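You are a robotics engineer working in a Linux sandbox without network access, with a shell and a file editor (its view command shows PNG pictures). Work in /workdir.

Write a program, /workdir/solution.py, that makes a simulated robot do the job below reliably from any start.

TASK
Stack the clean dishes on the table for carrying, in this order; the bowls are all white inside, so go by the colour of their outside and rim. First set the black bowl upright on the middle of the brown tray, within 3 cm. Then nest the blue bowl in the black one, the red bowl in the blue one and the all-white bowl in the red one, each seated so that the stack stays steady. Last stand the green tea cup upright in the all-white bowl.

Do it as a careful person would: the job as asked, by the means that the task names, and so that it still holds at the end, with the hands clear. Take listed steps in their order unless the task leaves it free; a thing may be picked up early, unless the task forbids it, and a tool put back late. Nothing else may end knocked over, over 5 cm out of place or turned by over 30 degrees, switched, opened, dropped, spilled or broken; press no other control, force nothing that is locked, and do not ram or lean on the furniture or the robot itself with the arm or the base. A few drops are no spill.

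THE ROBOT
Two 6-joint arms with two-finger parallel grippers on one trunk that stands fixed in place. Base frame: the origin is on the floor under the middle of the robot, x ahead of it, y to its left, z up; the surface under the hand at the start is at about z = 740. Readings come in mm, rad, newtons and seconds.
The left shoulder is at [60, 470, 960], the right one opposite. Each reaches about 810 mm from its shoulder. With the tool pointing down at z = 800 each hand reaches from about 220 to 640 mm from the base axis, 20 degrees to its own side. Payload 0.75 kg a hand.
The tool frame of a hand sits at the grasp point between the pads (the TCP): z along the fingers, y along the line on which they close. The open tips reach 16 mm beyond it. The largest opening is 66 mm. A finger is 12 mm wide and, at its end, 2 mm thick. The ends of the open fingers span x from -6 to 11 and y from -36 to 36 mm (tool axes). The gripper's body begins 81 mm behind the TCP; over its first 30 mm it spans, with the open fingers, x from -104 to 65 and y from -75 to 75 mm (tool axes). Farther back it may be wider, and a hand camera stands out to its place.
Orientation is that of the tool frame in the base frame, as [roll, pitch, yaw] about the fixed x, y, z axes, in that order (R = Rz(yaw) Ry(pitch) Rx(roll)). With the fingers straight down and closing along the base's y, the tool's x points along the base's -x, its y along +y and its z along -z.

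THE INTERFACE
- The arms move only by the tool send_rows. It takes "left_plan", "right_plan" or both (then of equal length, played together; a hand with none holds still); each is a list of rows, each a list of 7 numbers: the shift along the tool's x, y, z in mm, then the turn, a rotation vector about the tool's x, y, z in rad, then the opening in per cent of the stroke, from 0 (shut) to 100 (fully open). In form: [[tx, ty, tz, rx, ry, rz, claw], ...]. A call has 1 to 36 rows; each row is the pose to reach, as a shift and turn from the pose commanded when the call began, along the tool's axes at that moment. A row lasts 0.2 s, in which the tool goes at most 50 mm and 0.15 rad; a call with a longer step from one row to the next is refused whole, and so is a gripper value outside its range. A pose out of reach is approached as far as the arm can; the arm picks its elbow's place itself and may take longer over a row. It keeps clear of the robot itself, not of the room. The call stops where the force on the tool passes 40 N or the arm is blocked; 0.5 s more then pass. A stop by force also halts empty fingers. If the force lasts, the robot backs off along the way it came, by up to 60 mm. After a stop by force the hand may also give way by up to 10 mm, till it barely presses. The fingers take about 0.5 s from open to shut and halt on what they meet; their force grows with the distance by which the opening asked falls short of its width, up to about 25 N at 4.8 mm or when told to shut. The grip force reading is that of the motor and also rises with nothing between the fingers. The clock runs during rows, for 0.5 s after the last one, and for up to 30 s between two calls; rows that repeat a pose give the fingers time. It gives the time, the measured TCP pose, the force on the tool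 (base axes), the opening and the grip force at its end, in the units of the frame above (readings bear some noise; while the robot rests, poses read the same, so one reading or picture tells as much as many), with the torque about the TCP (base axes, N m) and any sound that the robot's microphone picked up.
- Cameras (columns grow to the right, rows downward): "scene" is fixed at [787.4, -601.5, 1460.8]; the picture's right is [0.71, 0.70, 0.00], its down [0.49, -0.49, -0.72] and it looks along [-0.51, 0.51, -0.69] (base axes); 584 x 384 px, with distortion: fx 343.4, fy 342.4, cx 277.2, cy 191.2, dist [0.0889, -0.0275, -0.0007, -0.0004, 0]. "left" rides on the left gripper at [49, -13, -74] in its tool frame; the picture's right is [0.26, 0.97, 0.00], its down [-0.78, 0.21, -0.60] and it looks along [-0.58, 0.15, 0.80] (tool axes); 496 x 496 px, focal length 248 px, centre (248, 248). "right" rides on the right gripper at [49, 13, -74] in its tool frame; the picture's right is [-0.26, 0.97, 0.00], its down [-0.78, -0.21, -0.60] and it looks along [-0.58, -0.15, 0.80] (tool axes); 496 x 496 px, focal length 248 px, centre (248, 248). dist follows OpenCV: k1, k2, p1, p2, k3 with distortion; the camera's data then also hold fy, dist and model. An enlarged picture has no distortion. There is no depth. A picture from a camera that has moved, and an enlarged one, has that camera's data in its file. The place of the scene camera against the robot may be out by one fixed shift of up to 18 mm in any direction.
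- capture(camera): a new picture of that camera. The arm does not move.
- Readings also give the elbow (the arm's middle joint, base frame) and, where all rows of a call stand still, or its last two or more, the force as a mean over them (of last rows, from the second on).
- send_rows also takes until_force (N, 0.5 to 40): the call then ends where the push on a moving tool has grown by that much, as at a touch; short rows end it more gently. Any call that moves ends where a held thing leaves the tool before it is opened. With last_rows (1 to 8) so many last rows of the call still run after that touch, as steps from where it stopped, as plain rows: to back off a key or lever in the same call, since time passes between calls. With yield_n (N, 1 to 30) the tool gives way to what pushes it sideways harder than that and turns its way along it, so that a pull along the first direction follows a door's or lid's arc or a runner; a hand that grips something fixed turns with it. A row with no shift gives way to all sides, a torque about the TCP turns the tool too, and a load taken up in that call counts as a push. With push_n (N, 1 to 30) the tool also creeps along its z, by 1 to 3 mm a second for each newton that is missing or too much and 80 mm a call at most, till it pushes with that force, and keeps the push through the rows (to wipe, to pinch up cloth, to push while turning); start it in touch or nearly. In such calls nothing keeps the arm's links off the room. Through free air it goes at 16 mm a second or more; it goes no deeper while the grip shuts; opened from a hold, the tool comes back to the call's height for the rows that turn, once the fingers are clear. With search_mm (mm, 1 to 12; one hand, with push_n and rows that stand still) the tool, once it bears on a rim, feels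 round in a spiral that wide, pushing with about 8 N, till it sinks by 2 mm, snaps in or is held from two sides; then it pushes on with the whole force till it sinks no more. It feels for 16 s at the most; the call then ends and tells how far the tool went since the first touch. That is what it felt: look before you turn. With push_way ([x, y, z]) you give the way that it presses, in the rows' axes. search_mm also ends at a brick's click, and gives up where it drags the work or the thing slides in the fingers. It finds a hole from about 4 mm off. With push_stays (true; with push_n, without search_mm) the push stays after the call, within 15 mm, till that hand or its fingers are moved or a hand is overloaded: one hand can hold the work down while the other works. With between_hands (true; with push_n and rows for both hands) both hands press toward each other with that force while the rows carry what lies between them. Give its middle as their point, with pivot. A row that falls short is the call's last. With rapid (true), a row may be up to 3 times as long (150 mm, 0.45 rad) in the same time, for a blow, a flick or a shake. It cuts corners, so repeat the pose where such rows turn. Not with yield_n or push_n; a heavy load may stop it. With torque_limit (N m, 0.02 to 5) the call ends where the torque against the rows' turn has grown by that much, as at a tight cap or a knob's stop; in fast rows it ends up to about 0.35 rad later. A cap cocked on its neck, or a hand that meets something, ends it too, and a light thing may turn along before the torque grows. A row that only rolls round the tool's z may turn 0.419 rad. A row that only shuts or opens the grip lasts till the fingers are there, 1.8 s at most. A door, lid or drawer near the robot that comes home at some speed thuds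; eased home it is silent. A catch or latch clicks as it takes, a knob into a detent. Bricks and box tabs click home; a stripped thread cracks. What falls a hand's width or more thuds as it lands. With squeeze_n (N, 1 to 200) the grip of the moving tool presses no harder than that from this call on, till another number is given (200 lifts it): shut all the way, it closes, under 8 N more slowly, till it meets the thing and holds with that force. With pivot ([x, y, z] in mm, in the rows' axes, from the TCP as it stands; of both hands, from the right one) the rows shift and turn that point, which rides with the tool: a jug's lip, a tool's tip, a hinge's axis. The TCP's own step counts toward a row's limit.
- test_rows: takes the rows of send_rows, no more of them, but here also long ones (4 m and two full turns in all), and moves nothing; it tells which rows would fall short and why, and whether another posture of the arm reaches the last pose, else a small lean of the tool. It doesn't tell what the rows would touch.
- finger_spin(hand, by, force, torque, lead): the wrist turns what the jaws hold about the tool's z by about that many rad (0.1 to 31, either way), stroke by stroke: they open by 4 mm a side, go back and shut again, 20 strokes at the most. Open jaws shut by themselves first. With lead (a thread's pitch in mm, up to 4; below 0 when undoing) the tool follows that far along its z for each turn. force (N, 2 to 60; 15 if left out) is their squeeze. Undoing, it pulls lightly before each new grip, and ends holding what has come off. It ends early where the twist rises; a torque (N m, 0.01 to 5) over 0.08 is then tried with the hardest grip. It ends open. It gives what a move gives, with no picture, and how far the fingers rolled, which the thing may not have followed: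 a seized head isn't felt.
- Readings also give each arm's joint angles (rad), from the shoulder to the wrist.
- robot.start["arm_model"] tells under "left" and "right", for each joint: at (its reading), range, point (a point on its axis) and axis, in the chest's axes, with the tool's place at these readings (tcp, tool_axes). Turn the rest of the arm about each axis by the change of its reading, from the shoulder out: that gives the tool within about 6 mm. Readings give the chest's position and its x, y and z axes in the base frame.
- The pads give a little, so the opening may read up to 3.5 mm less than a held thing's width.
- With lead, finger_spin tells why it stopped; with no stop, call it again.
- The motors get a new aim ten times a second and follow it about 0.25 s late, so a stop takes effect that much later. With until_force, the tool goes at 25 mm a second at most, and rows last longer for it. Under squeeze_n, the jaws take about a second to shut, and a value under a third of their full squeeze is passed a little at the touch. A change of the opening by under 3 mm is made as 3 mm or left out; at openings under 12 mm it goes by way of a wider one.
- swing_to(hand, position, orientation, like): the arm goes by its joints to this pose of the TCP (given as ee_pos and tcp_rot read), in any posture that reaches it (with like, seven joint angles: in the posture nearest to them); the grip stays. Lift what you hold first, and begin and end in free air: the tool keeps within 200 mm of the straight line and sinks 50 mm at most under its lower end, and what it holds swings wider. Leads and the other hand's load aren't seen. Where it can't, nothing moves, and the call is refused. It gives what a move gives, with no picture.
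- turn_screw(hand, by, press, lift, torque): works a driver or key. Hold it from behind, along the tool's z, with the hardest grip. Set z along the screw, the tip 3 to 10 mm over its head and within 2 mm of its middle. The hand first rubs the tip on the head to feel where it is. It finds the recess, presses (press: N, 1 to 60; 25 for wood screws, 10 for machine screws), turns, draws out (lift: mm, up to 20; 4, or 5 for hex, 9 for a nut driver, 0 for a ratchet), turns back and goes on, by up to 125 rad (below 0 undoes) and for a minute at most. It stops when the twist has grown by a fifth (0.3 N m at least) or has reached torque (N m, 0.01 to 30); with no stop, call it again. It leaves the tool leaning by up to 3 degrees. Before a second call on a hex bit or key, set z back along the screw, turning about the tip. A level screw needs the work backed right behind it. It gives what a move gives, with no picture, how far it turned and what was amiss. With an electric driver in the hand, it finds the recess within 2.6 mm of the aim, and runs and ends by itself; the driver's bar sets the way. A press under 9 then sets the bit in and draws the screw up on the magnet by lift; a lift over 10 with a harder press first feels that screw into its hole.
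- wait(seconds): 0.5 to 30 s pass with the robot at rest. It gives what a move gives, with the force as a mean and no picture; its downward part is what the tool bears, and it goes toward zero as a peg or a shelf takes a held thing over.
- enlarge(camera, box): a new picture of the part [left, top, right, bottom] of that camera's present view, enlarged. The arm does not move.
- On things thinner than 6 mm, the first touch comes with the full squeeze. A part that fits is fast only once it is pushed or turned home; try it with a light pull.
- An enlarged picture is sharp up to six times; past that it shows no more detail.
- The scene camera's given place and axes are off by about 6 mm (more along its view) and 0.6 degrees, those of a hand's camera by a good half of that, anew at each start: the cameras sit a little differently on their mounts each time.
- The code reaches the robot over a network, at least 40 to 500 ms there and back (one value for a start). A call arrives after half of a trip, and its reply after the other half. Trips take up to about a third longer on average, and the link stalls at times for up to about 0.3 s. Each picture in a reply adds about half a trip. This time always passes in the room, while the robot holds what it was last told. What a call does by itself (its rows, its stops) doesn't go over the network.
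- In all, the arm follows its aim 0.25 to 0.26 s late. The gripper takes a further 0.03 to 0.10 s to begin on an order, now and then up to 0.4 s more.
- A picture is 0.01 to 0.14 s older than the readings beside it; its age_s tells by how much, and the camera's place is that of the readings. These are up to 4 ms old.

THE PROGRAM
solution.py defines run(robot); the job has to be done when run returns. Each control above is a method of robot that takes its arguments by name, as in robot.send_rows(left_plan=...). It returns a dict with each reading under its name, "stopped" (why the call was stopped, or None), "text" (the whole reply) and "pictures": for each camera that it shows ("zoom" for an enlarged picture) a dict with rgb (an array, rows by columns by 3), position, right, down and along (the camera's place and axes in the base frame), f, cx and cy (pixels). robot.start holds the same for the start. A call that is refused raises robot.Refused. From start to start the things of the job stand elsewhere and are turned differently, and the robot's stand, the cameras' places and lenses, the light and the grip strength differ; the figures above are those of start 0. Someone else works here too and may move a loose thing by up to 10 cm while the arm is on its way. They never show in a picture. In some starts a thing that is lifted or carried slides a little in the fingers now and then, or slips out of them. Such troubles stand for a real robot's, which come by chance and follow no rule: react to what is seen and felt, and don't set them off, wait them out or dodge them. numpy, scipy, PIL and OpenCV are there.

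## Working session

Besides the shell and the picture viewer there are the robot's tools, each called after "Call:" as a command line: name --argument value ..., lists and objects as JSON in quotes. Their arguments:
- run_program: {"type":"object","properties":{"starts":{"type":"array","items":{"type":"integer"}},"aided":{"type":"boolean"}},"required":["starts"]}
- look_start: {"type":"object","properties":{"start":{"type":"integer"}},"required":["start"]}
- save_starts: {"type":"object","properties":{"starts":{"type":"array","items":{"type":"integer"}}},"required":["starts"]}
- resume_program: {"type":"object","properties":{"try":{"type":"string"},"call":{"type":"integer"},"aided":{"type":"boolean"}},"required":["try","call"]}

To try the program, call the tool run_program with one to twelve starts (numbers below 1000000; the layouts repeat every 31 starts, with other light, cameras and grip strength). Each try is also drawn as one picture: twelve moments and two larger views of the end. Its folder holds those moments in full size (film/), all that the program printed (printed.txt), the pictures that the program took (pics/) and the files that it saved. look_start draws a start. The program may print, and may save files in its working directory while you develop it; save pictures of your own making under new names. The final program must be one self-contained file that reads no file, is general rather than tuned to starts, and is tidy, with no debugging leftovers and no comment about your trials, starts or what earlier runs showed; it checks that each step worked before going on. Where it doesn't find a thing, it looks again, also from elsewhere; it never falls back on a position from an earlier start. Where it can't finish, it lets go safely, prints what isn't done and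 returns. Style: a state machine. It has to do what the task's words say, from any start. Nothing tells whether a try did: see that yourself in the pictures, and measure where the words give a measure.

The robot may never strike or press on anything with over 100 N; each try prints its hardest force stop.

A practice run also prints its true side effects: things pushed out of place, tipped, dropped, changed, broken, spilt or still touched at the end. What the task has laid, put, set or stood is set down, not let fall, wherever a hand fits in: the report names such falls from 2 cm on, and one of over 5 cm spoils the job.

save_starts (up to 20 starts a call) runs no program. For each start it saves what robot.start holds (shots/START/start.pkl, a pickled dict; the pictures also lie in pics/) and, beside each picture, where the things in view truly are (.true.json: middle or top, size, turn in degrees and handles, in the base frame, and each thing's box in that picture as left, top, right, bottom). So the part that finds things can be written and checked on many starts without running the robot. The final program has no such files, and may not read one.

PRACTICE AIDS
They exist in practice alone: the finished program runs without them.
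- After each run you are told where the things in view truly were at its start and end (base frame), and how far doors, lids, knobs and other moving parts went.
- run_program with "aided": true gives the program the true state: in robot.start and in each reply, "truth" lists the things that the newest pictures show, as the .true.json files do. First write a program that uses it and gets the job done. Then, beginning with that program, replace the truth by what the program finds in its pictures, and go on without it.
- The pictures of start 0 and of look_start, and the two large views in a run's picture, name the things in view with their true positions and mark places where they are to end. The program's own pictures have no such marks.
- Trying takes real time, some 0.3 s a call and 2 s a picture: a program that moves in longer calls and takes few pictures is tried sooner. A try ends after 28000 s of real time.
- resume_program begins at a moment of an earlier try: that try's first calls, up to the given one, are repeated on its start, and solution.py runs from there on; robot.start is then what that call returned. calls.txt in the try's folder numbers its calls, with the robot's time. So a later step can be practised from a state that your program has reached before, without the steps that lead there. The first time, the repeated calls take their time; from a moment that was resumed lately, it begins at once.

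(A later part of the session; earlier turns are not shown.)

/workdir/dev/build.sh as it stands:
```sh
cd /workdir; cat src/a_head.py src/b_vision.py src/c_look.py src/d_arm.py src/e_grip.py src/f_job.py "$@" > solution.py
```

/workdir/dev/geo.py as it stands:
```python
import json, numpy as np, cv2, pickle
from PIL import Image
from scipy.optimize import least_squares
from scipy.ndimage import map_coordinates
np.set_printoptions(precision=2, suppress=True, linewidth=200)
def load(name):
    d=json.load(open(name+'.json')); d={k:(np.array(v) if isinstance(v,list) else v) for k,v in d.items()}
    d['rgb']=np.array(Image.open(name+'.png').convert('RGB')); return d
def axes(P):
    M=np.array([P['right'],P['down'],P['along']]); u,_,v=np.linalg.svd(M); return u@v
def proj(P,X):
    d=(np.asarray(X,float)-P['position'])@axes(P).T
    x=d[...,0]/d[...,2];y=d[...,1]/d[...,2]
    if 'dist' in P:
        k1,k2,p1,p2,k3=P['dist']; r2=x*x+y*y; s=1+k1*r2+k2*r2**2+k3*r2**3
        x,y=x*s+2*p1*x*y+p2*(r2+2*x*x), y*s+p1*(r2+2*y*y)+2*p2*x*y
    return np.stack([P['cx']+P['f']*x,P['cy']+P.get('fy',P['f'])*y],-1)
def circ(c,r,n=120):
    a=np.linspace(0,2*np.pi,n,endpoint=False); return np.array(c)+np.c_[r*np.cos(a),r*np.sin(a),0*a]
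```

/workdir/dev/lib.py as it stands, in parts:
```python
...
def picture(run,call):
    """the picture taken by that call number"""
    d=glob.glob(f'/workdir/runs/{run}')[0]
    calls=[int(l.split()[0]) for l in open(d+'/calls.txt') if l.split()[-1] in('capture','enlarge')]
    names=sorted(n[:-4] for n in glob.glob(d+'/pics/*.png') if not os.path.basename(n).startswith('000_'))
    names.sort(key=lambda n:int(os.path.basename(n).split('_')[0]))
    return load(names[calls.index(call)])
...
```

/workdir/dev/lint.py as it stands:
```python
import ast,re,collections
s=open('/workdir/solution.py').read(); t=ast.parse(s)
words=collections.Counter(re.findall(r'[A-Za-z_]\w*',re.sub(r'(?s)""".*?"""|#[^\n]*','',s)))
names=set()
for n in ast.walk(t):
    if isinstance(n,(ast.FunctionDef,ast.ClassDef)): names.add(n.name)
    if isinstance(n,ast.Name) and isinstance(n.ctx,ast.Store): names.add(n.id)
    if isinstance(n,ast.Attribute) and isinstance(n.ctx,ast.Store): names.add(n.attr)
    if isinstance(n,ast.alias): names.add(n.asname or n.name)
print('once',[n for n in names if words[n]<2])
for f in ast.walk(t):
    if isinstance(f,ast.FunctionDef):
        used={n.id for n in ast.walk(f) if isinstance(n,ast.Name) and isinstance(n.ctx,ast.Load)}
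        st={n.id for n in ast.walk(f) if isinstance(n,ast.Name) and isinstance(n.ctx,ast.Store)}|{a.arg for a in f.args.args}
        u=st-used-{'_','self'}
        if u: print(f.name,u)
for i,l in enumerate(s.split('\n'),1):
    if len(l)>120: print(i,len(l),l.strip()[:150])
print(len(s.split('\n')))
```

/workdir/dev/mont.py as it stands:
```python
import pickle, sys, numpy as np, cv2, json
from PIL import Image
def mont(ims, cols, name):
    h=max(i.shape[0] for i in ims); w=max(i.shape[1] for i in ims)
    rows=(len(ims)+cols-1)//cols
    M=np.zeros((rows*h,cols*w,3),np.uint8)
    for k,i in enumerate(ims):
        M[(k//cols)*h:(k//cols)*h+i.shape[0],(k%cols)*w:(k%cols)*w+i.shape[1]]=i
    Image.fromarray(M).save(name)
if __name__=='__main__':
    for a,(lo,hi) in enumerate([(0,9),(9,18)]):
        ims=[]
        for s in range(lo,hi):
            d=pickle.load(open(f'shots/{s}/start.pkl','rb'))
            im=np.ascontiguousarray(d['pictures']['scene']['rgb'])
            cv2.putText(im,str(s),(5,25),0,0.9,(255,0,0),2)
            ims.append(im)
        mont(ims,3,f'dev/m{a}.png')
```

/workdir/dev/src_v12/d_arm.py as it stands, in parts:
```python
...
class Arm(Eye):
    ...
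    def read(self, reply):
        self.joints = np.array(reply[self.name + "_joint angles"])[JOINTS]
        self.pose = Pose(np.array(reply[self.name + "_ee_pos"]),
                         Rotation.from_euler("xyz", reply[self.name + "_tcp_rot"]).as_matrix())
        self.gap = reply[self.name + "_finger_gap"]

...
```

Call:
run_program --starts '[322,323,324,325,326,327,328,329,330,331,332,333]' --aided true

```text
start 322: the program ran to its end; ended at 560 s after 410 calls; force stops 0; side effects: none; picture: runs/051_start322/film.png
truly, at the start (base frame, mm): rice bowl middle [300.0, 219.0, 771.0], turned 77.0 degrees; guest room tray middle [314.0, -38.0, 750.0], turned -82.0 degrees; rice bowl middle [313.0, -323.0, 771.0], turned 26.0 degrees; rice bowl middle [541.0, 119.0, 771.0], turned -172.0 degrees; rice bowl middle [571.0, -281.0, 771.0], turned 90.0 degrees; tea cup middle [590.0, -154.0, 778.0], turned 71.0 degrees
truly, at the end (base frame, mm): rice bowl middle [315.0, -34.0, 775.0], turned -31.0 degrees; guest room tray middle [314.0, -38.0, 750.0], turned -82.0 degrees; rice bowl middle [315.0, -34.0, 788.0], turned -139.0 degrees; rice bowl middle [315.0, -34.0, 801.0], turned -103.0 degrees; rice bowl middle [315.0, -34.0, 815.0], turned 149.0 degrees; tea cup middle [314.0, -33.0, 833.0], turned 126.0 degrees
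MISHAP blue 0.9
setback @67 blue: a move was stopped (practice mishap)
setback @84 blue: the blue bowl can't go straight to its place
setback @89 blue: the blue bowl doesn't lie as it seemed to
setback @89 blue: the blue bowl can't go straight to its place
setback @107 blue: the fingers don't get round the blue bowl's rim
setback @117 blue: the blue bowl can't go straight to its place
setback @148 blue: the black bowl has been upset
setback @193 black: the black bowl is off the tray's middle
MISHAP red 0.98
setback @277 red: a move was stopped (practice mishap)
Done: the four bowls are nested on the tray and the cup stands in the top one.

start 323: the program ran to its end; ended at 456 s after 265 calls; force stops 0; side effects: none; picture: runs/051_start323/film.png
truly, at the start (base frame, mm): rice bowl middle [285.0, 187.0, 771.0], turned -166.0 degrees; guest room tray middle [303.0, -50.0, 750.0], turned -90.0 degrees; rice bowl middle [322.0, -330.0, 771.0], turned -178.0 degrees; rice bowl middle [494.0, 163.0, 771.0], turned -177.0 degrees; rice bowl middle [498.0, -252.0, 771.0], turned 179.0 degrees; tea cup middle [539.0, 45.0, 778.0], turned -168.0 degrees; drink can middle [720.0, 150.0, 801.0], turned -60.0 degrees
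truly, at the end (base frame, mm): rice bowl middle [310.0, -48.0, 775.0], turned 67.0 degrees; guest room tray middle [303.0, -50.0, 750.0], turned -90.0 degrees; rice bowl middle [310.0, -48.0, 795.0], turned -67.0 degrees; rice bowl middle [310.0, -48.0, 816.0], turned 164.0 degrees; rice bowl middle [310.0, -48.0, 838.0], turned -107.0 degrees; tea cup middle [310.0, -49.0, 856.0], turned -164.0 degrees
MISHAP red 0.76
setback @107 red: a move was stopped (practice mishap)
MISHAP green 0.72
setback @205 green: a move was stopped (practice mishap)
Done: the four bowls are nested on the tray and the cup stands in the top one.

start 324: the program ran to its end; ended at 574 s after 286 calls; force stops 0; side effects: none; picture: runs/051_start324/film.png
truly, at the start (base frame, mm): rice bowl middle [373.0, 331.0, 771.0], turned 6.0 degrees; guest room tray middle [320.0, 100.0, 750.0], turned -90.0 degrees; rice bowl middle [299.0, -197.0, 771.0], turned 1.0 degrees; rice bowl middle [543.0, 323.0, 771.0], turned 30.0 degrees; rice bowl middle [496.0, -161.0, 771.0], turned -37.0 degrees; tea cup middle [563.0, 48.0, 778.0], turned -94.0 degrees; drink can middle [720.0, 300.0, 801.0], turned -60.0 degrees; desk bell middle [720.0, -160.0, 771.0], turned -90.0 degrees
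truly, at the end (base frame, mm): rice bowl middle [328.0, 92.0, 775.0], turned -6.0 degrees; guest room tray middle [319.0, 99.0, 750.0], turned -91.0 degrees; rice bowl middle [328.0, 93.0, 796.0], turned 115.0 degrees; rice bowl middle [328.0, 92.0, 817.0], turned 20.0 degrees; rice bowl middle [328.0, 92.0, 839.0], turned 1.0 degrees; tea cup middle [327.0, 92.0, 857.0], turned 107.0 degrees
MISHAP white 0.48
setback @146 white: a move was stopped (practice mishap)
setback @203 green: the green tea cup doesn't lie as it seemed to
setback @208 green: the green tea cup isn't where it was seen
MISHAP green 0.73
setback @230 green: a move was stopped (practice mishap)
Done: the four bowls are nested on the tray and the cup stands in the top one.

start 325: the program ran to its end; ended at 384 s after 288 calls; force stops 0; side effects: none; picture: runs/051_start325/film.png
truly, at the start (base frame, mm): rice bowl middle [277.0, 264.0, 771.0], turned -133.0 degrees; guest room tray middle [313.0, 14.0, 750.0], turned -173.0 degrees; rice bowl middle [251.0, -226.0, 771.0], turned 7.0 degrees; rice bowl middle [430.0, 235.0, 771.0], turned -3.0 degrees; rice bowl middle [490.0, -217.0, 771.0], turned -71.0 degrees; tea cup middle [530.0, 62.0, 778.0], turned 11.0 degrees; drink can middle [720.0, 200.0, 801.0], turned -60.0 degrees
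truly, at the end (base frame, mm): rice bowl middle [315.0, 2.0, 775.0], turned -49.0 degrees; guest room tray middle [313.0, 13.0, 750.0], turned -172.0 degrees; rice bowl middle [315.0, 3.0, 796.0], turned -70.0 degrees; rice bowl middle [315.0, 2.0, 818.0], turned -83.0 degrees; rice bowl middle [315.0, 2.0, 839.0], turned -34.0 degrees; tea cup middle [314.0, 1.0, 857.0], turned -178.0 degrees
setback @36 black: the black bowl is off the tray's middle
MISHAP white 0.37
setback @159 white: a move was stopped (practice mishap)
MISHAP green 0.35
setback @223 green: a move was stopped (practice mishap)
setback @249 green: the green tea cup is farther off than it seemed
Done: the four bowls are nested on the tray and the cup stands in the top one.

start 326: the program ran to its end; ended at 457 s after 280 calls; force stops 0; side effects: none; picture: runs/051_start326/film.png
truly, at the start (base frame, mm): rice bowl middle [310.0, 156.0, 771.0], turned -4.0 degrees; guest room tray middle [305.0, -100.0, 750.0], turned -90.0 degrees; rice bowl middle [304.0, -345.0, 771.0], turned -95.0 degrees; rice bowl middle [548.0, 110.0, 771.0], turned 41.0 degrees; rice bowl middle [557.0, -337.0, 771.0], turned -140.0 degrees; tea cup middle [543.0, -71.0, 778.0], turned -105.0 degrees; desk bell middle [705.0, -360.0, 771.0], turned -90.0 degrees; drink can middle [720.0, 100.0, 801.0], turned -60.0 degrees
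truly, at the end (base frame, mm): rice bowl middle [316.0, -107.0, 775.0], turned 52.0 degrees; guest room tray middle [305.0, -100.0, 750.0], turned -90.0 degrees; rice bowl middle [316.0, -107.0, 795.0], turned 112.0 degrees; rice bowl middle [316.0, -107.0, 817.0], turned 18.0 degrees; rice bowl middle [316.0, -107.0, 839.0], turned -37.0 degrees; tea cup middle [316.0, -106.0, 857.0], turned -27.0 degrees
MISHAP black 0.79
setback @20 black: a move was stopped (practice mishap)
MISHAP blue 0.96
setback @88 blue: a move was stopped (practice mishap)
setback @99 blue: the blue bowl can't go straight to its place
Done: the four bowls are nested on the tray and the cup stands in the top one.

start 327: the program ran to its end; ended at 526 s after 347 calls; force stops 0; side effects: none; picture: runs/051_start327/film.png
truly, at the start (base frame, mm): rice bowl middle [322.0, 329.0, 771.0], turned -40.0 degrees; guest room tray middle [358.0, 36.0, 750.0], turned -4.0 degrees; rice bowl middle [341.0, -188.0, 771.0], turned -140.0 degrees; rice bowl middle [519.0, 309.0, 771.0], turned 38.0 degrees; rice bowl middle [583.0, -187.0, 771.0], turned -15.0 degrees; tea cup middle [626.0, 131.0, 778.0], turned -135.0 degrees
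truly, at the end (base frame, mm): rice bowl middle [360.0, 35.0, 775.0], turned -146.0 degrees; guest room tray middle [359.0, 39.0, 750.0], turned -4.0 degrees; rice bowl middle [360.0, 35.0, 795.0], turned -136.0 degrees; rice bowl middle [360.0, 35.0, 808.0], turned -64.0 degrees; rice bowl middle [360.0, 35.0, 822.0], turned 44.0 degrees; tea cup middle [360.0, 34.0, 840.0], turned -31.0 degrees
MISHAP blue 0.73
setback @66 blue: a move was stopped (practice mishap)
setback @163 white: the fingers don't get round the all-white bowl's rim
MISHAP green 0.91
setback @222 green: a move was stopped (practice mishap)
setback @236 green: the green tea cup can't go straight to its place
setback @293 green: the green tea cup has swung in the fingers
Done: the four bowls are nested on the tray and the cup stands in the top one.

start 328: the program ran to its end; ended at 402 s after 263 calls; force stops 0; side effects: none; picture: runs/051_start328/film.png
truly, at the start (base frame, mm): rice bowl middle [264.0, 390.0, 771.0], turned 32.0 degrees; guest room tray middle [323.0, 100.0, 750.0], turned -90.0 degrees; rice bowl middle [276.0, -182.0, 771.0], turned -150.0 degrees; rice bowl middle [480.0, 383.0, 771.0], turned 148.0 degrees; rice bowl middle [522.0, -32.0, 771.0], turned -105.0 degrees; tea cup middle [622.0, 118.0, 778.0], turned 153.0 degrees; drink can middle [720.0, 300.0, 801.0], turned -60.0 degrees
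truly, at the end (base frame, mm): rice bowl middle [328.0, 94.0, 775.0], turned 64.0 degrees; guest room tray middle [323.0, 99.0, 750.0], turned -90.0 degrees; rice bowl middle [329.0, 94.0, 796.0], turned 152.0 degrees; rice bowl middle [329.0, 94.0, 810.0], turned -136.0 degrees; rice bowl middle [328.0, 93.0, 832.0], turned -80.0 degrees; tea cup middle [329.0, 92.0, 850.0], turned 84.0 degrees
MISHAP red 0.78
setback @108 red: a move was stopped (practice mishap)
MISHAP green 0.59
setback @219 green: a move was stopped (practice mishap)
Done: the four bowls are nested on the tray and the cup stands in the top one.

start 329: the program ran to its end; ended at 433 s after 270 calls; force stops 0; side effects: none; picture: runs/051_start329/film.png
truly, at the start (base frame, mm): rice bowl middle [340.0, 308.0, 771.0], turned -90.0 degrees; guest room tray middle [370.0, 95.0, 750.0], turned 176.0 degrees; rice bowl middle [267.0, -181.0, 771.0], turned 26.0 degrees; rice bowl middle [581.0, 299.0, 771.0], turned 73.0 degrees; rice bowl middle [494.0, -124.0, 771.0], turned 38.0 degrees; tea cup middle [610.0, 48.0, 778.0], turned -76.0 degrees; drink can middle [720.0, 200.0, 801.0], turned -60.0 degrees
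truly, at the end (base frame, mm): rice bowl middle [371.0, 90.0, 775.0], turned -165.0 degrees; guest room tray middle [370.0, 96.0, 750.0], turned 176.0 degrees; rice bowl middle [371.0, 90.0, 788.0], turned -21.0 degrees; rice bowl middle [371.0, 90.0, 801.0], turned 15.0 degrees; rice bowl middle [371.0, 90.0, 815.0], turned 123.0 degrees; tea cup middle [372.0, 91.0, 833.0], turned 151.0 degrees
MISHAP white 0.75
setback @144 white: a move was stopped (practice mishap)
MISHAP green 0.78
setback @212 green: a move was stopped (practice mishap)
Done: the four bowls are nested on the tray and the cup stands in the top one.

start 330: the program ran to its end; ended at 514 s after 342 calls; force stops 0; side effects: none; picture: runs/051_start330/film.png
truly, at the start (base frame, mm): rice bowl middle [319.0, 333.0, 771.0], turned 92.0 degrees; guest room tray middle [371.0, 85.0, 750.0], turned -86.0 degrees; rice bowl middle [284.0, -173.0, 771.0], turned -152.0 degrees; rice bowl middle [559.0, 333.0, 771.0], turned 147.0 degrees; rice bowl middle [518.0, -189.0, 771.0], turned 92.0 degrees; tea cup middle [572.0, 95.0, 778.0], turned -88.0 degrees; drink can middle [720.0, 300.0, 801.0], turned -60.0 degrees
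truly, at the end (base frame, mm): rice bowl middle [371.0, 93.0, 775.0], turned -29.0 degrees; guest room tray middle [371.0, 85.0, 750.0], turned -86.0 degrees; rice bowl middle [371.0, 93.0, 788.0], turned -65.0 degrees; rice bowl middle [371.0, 93.0, 801.0], turned 43.0 degrees; rice bowl middle [371.0, 93.0, 815.0], turned 151.0 degrees; tea cup middle [371.0, 93.0, 833.0], turned 89.0 degrees
MISHAP blue 0.62
setback @70 blue: a move was stopped (practice mishap)
setback @176 white: the fingers don't get round the all-white bowl's rim
setback @202 white: the all-white bowl isn't to be seen over the stack
MISHAP green 0.65
setback @250 green: a move was stopped (practice mishap)
setback @264 green: the green tea cup can't go straight to its place
Done: the four bowls are nested on the tray and the cup stands in the top one.

start 331: the program ran to its end; ended at 419 s after 301 calls; force stops 0; side effects: none; picture: runs/051_start331/film.png
truly, at the start (base frame, mm): rice bowl middle [363.0, 301.0, 771.0], turned 176.0 degrees; guest room tray middle [407.0, 0.0, 750.0], turned -90.0 degrees; rice bowl middle [362.0, -282.0, 771.0], turned 177.0 degrees; rice bowl middle [530.0, 253.0, 771.0], turned -22.0 degrees; rice bowl middle [520.0, -274.0, 771.0], turned -160.0 degrees; tea cup middle [570.0, 0.0, 778.0], turned 167.0 degrees
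truly, at the end (base frame, mm): rice bowl middle [414.0, -3.0, 775.0], turned -33.0 degrees; guest room tray middle [407.0, -1.0, 750.0], turned -90.0 degrees; rice bowl middle [414.0, -3.0, 788.0], turned -105.0 degrees; rice bowl middle [414.0, -3.0, 801.0], turned -69.0 degrees; rice bowl middle [414.0, -3.0, 815.0], turned -105.0 degrees; tea cup middle [415.0, -4.0, 833.0], turned 119.0 degrees
setback @13 black: the fingers don't get round the black bowl's rim
MISHAP black 0.59
setback @34 black: a move was stopped (practice mishap)
setback @79 black: the black bowl is farther off than it seemed
MISHAP red 0.35
setback @178 red: a move was stopped (practice mishap)
setback @267 green: the green tea cup is farther off than it seemed
Done: the four bowls are nested on the tray and the cup stands in the top one.

start 332: the program ran to its end; ended at 403 s after 273 calls; force stops 0; side effects: none; picture: runs/051_start332/film.png
truly, at the start (base frame, mm): rice bowl middle [344.0, 250.0, 771.0], turned -163.0 degrees; guest room tray middle [350.0, -11.0, 750.0], turned -90.0 degrees; rice bowl middle [343.0, -313.0, 771.0], turned 11.0 degrees; rice bowl middle [548.0, 145.0, 771.0], turned 93.0 degrees; rice bowl middle [540.0, -209.0, 771.0], turned -11.0 degrees; tea cup middle [574.0, -52.0, 778.0], turned 142.0 degrees; drink can middle [670.0, 150.0, 801.0], turned -60.0 degrees
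truly, at the end (base frame, mm): rice bowl middle [354.0, -19.0, 775.0], turned 79.0 degrees; guest room tray middle [350.0, -11.0, 750.0], turned -90.0 degrees; rice bowl middle [354.0, -19.0, 788.0], turned 43.0 degrees; rice bowl middle [354.0, -19.0, 809.0], turned 67.0 degrees; rice bowl middle [354.0, -19.0, 830.0], turned 44.0 degrees; tea cup middle [353.0, -18.0, 848.0], turned -146.0 degrees
setback @13 black: the fingers don't get round the black bowl's rim
MISHAP blue 0.34
setback @82 blue: a move was stopped (practice mishap)
MISHAP white 0.37
setback @192 white: a move was stopped (practice mishap)
Done: the four bowls are nested on the tray and the cup stands in the top one.

start 333: the program ran to its end; ended at 474 s after 321 calls; force stops 0; side effects: none; picture: runs/051_start333/film.png
truly, at the start (base frame, mm): rice bowl middle [275.0, 306.0, 771.0], turned 161.0 degrees; guest room tray middle [299.0, 50.0, 750.0], turned -90.0 degrees; rice bowl middle [296.0, -211.0, 771.0], turned 178.0 degrees; rice bowl middle [516.0, 299.0, 771.0], turned 113.0 degrees; rice bowl middle [506.0, -180.0, 771.0], turned 172.0 degrees; tea cup middle [623.0, 64.0, 778.0], turned -75.0 degrees; drink can middle [670.0, 250.0, 801.0], turned -60.0 degrees; desk bell middle [699.0, -210.0, 771.0], turned -90.0 degrees
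truly, at the end (base frame, mm): rice bowl middle [304.0, 53.0, 775.0], turned -138.0 degrees; guest room tray middle [297.0, 54.0, 750.0], turned -91.0 degrees; rice bowl middle [305.0, 54.0, 796.0], turned 96.0 degrees; rice bowl middle [305.0, 54.0, 817.0], turned 14.0 degrees; rice bowl middle [304.0, 54.0, 837.0], turned -141.0 degrees; tea cup middle [304.0, 52.0, 855.0], turned -152.0 degrees
setback @13 black: the fingers don't get round the black bowl's rim
MISHAP black 0.88
setback @34 black: a move was stopped (practice mishap)
setback @129 blue: the blue bowl isn't where it was seen
MISHAP white 0.75
setback @236 white: a move was stopped (practice mishap)
Done: the four bowls are nested on the tray and the cup stands in the top one.
```

```bash
cd /workdir; grep -B8 -A22 "doesn't lie as it seemed" runs/051_start324/trace.txt | grep -v "find_dishes [rwb]" | cut -c1-190; echo ----; grep -B8 -A3 "has swung" runs/051_start327/trace.txt | cut -c1-190; echo ----; grep -B5 -A3 "isn't to be seen over" runs/051_start330/trace.txt | cut -c1-190; echo ---; grep -B5 -A8 "isn't where it was seen" runs/051_start333/trace.txt | cut -c1-190
```

```text
   #190 find_dishes green [582.  57. 814.] d[ -6.  14. -15.] n0.4 s0.97  TRUE [563  48 778]t0y-94
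   #192 stack_fault white [346. 105. 866.] d[-2.  1. -1.] n2.1 s0.89  TRUE [328  94 839]t2y0 [328  94 817]t1y20
CHOOSE #192 t355
    green left az 202/128 f-1 p0.45 c2.3 tray [342. 110. 760.] cans [array([744., 304., 862.])] shift [ 0.   0.  -8.6]
WATCH #192 t355
   #195 find_stack white [331.  83. 858.] d[ 0.  1. -2.] n4.1 s0.92  TRUE [328  94 839]t2y0 [328  94 817]t1y20
REACH #195 t365
   #198 reach green [562.  54. 808.] d[-20.  -3.  -7.] n29.2 s0.97  TRUE [563  48 778]t0y-94
   SETBACK the green tea cup doesn't lie as it seemed to
CHOOSE #203 t396
    green left az 260/128 f1 p-0.15 c1.4 tray [342. 110. 760.] cans [array([744., 304., 862.])] shift [ 0.   0.  -8.6]
WATCH #203 t396
   #206 find_stack white [331.  84. 858.] d[ 0.  1. -2.] n4.0 s0.92  TRUE [328  94 839]t2y0 [328  94 817]t1y20
REACH #206 t401
   #208 reach green NONE  TRUE [563  48 778]t0y-94
   #208 lying green at [562.  54. 808.] ['[563.  48. 810.] n[ -3.  -6. 100.] s0.94', '[560.  50. 808.] n[-89.  43.  17.] s0.94'] 5.8s TRUE [563  48 778]t0y-94
   SETBACK the green tea cup isn't where it was seen
RECOVER #208 t408
SURVEY #210 t416
   #214 find_dishes green [582.  57. 814.] d[ -6.  14. -15.] n0.4 s0.96  TRUE [563  48 778]t0y-94
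   #216 stack_fault white [346. 105. 866.] d[-1.  1. -1.] n2.1 s0.89  TRUE [328  94 839]t2y0 [328  94 817]t1y20
CHOOSE #216 t424
    green left az 202/128 f1 p-0.45 c2.9 tray [342. 110. 760.] cans [array([744., 304., 862.])] shift [ 0.   0.  -8.6]
WATCH #216 t424
   #219 find_stack white [334.  81. 856.] d[ 1.  2. -3.] n4.2 s0.92  TRUE [328  94 839]t2y0 [328  94 817]t1y20
REACH #219 t434
   #221 reach green [561.  50. 808.] d[-21.  -7.  -6.] n4.2 s1.00  TRUE [563  48 778]t0y-94
RECONSIDER #221 t441
STRADDLE #221 t441
   #223 straddle green [563.  45. 812.] d[4. 1. 1.] n3.8 s0.80 togo [-0.3  3.2 36.5] TRUE [563  48 778]t0y-94
   #225 straddle green [562.  44. 813.] d[1. 1. 0.] n3.7 s0.71 togo [ 0.1  1.1 -1.3] TRUE [563  48 778]t0y-94
----
   #286 straddle green [473. 228. 767.] d[-3. -1.  2.] n85.1 s0.82 togo [-0.4 -4.6 34.4] TRUE [467 190 771]t87y-1
   #288 straddle green [472. 231. 768.] d[-1.  3.  1.] n88.6 s0.62 togo [-2.3 -2.4 -5.5] TRUE [467 190 771]t87y-1
   #290 straddle green [472. 228. 768.] d[-0. -2. -1.] n85.3 s0.73 togo [-1.5 -0.8  2.6] TRUE [467 190 771]t87y-1
PINCH #290 t438
   F [13.1 -3.1 -5.3] gap 6.1 z 792.2
LIFT #291 t440
   #293 held_rim green NONE  TRUE [454 199 824]t61y39
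   #293 held_rim green [471. 228. 839.] d[-1. -1.  1.] n59.5 s0.56  TRUE [454 199 824]t61y39
   SETBACK the green tea cup has swung in the fingers
LAY_ASIDE #293 t443
CARRY #294 t447
   #296 held_rim green [457. 222. 870.] d[ 1. -2. -2.] n1.7 s0.62  TRUE [454 224 833]t3y1
----
   #198 held_rim white [ 485. -142.  815.] d[-1.  4. -0.] n1.7 s0.60  TRUE [ 483 -145  787]t2y97
CARRY #198 t284
   #200 held_rim white [359.  85. 917.] d[ 0.  1. -5.] n1.8 s0.62  TRUE [360  84 888]t2y150 [371  94 801]t0y43
AIM #200 t289
   #202 carried_rim white NONE  TRUE [360  84 888]t2y150 [371  94 801]t0y43
   SETBACK the all-white bowl isn't to be seen over the stack
RECOVER #202 t289
   #205 held_rim white [359.  86. 947.] d[-0. -0. -0.] n1.7 s0.62  TRUE [360  86 918]t2y150 [371  94 801]t0y43
CARRY #205 t296
---
    blue right az -73/-116 f1 p0.00 c0.3 tray [296.5  37.  760. ] cans [array([664., 216., 862.])] shift [ 0.   0.  -2.9]
WATCH #124 t174
   #127 find_stack black [302.  66. 785.] d[ 1. -1. -2.] n3.3 s0.97  TRUE [308  48 775]t0y-137
REACH #127 t186
   #129 reach blue NONE  TRUE [ 296 -211  771]t0y178
   SETBACK the blue bowl isn't where it was seen
RECOVER #129 t191
SURVEY #131 t196
   #136 find_dishes blue [ 293. -223.  800.] d[-14.  -5. -16.] n0.3 s0.89  TRUE [ 296 -211  771]t0y178
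   #137 find_dishes white [ 501. -192.  798.] d[-12.  -6. -17.] n0.3 s0.85  TRUE [ 506 -180  771]t0y172
   #138 find_dishes red [511. 285. 799.] d[-11.   7. -16.] n0.6 s0.94  TRUE [516 299 771]t0y113
   #139 find_dishes green [617.  52. 816.] d[ -6.   1. -13.] n2.3 s0.76  TRUE [623  64 778]t0y-75
   #141 stack_fault black [306.  35. 807.] d[ 2. -0.  2.] n0.7 s0.83  TRUE [308  48 775]t0y-137
CHOOSE #141 t203
```

```bash
cd /workdir; grep -B12 "#129 reach" runs/051_start333/trace.txt | grep "blue" | cut -c1-150; python - <<'E'
exec(open('dev/lib.py').read())
ims=[]
for run,c in (('051_start333',129),('051_start330',202),('050_start316',203),('051_start324',198)):
    im=picture(run,c)['rgb']; ims.append(np.ascontiguousarray(im))
mont(ims,2,'dev/m.png')
E
```

```text
   #119 find_dishes blue [ 294. -222.  800.] d[-13.  -5. -15.] n0.3 s0.92  TRUE [ 296 -211  771]t0y178
    blue right az -73/-116 f1 p0.00 c0.3 tray [296.5  37.  760. ] cans [array([664., 216., 862.])] shift [ 0.   0.  -2.9]
   #129 reach blue NONE  TRUE [ 296 -211  771]t0y178Traceback (most recent call last):
  File "<stdin>", line 4, in <module>
  File "<string>", line 20, in picture
ValueError: 198 is not in list
```

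View /workdir/dev/m.png

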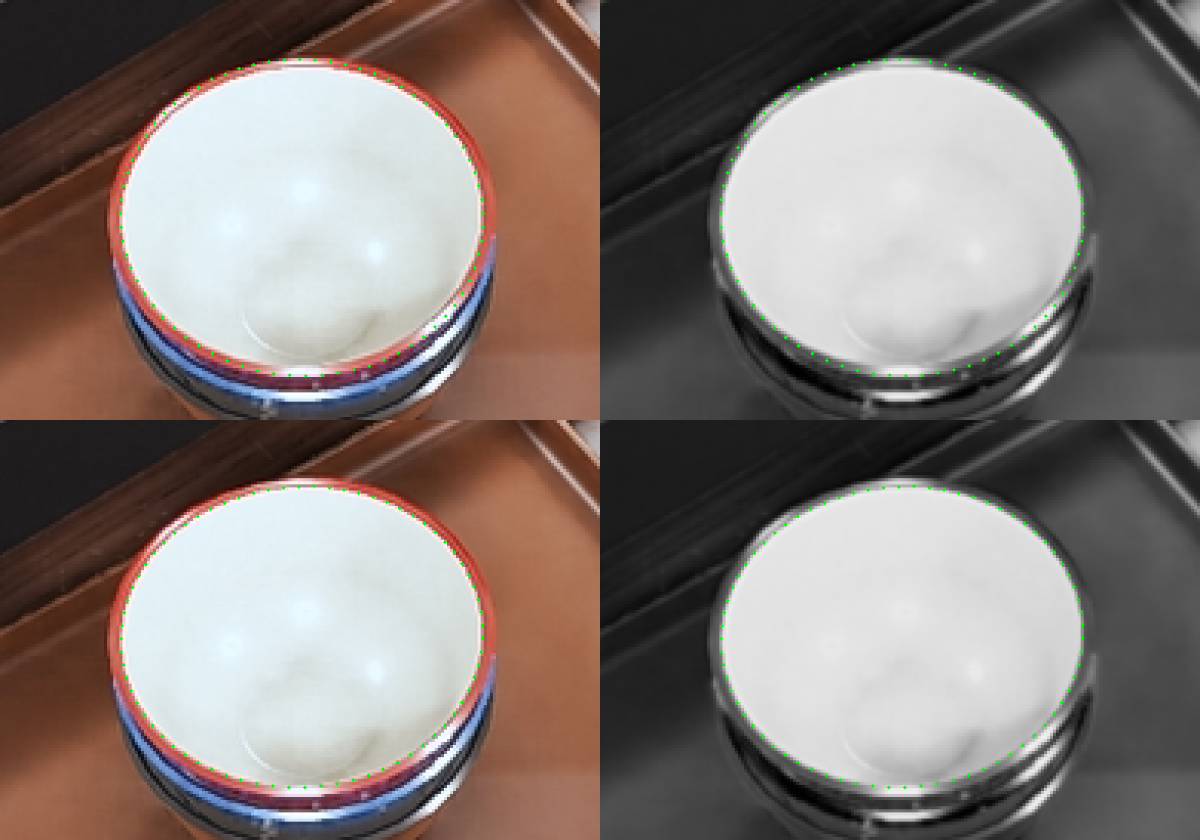

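```bash
cd /workdir && diff -r src dev/src_v12 && echo same; sh dev/build.sh; python dev/lint.py; awk 'length>120' solution.py; wc -l solution.py; grep -n -i "trace\|mishap\|truth\|open(" solution.py | head -30
```

```text
same
once ['__matmul__']
body_edges {'dish'}
view {'picture'}
pose {'dish'}
1853
1852 solution.py
```

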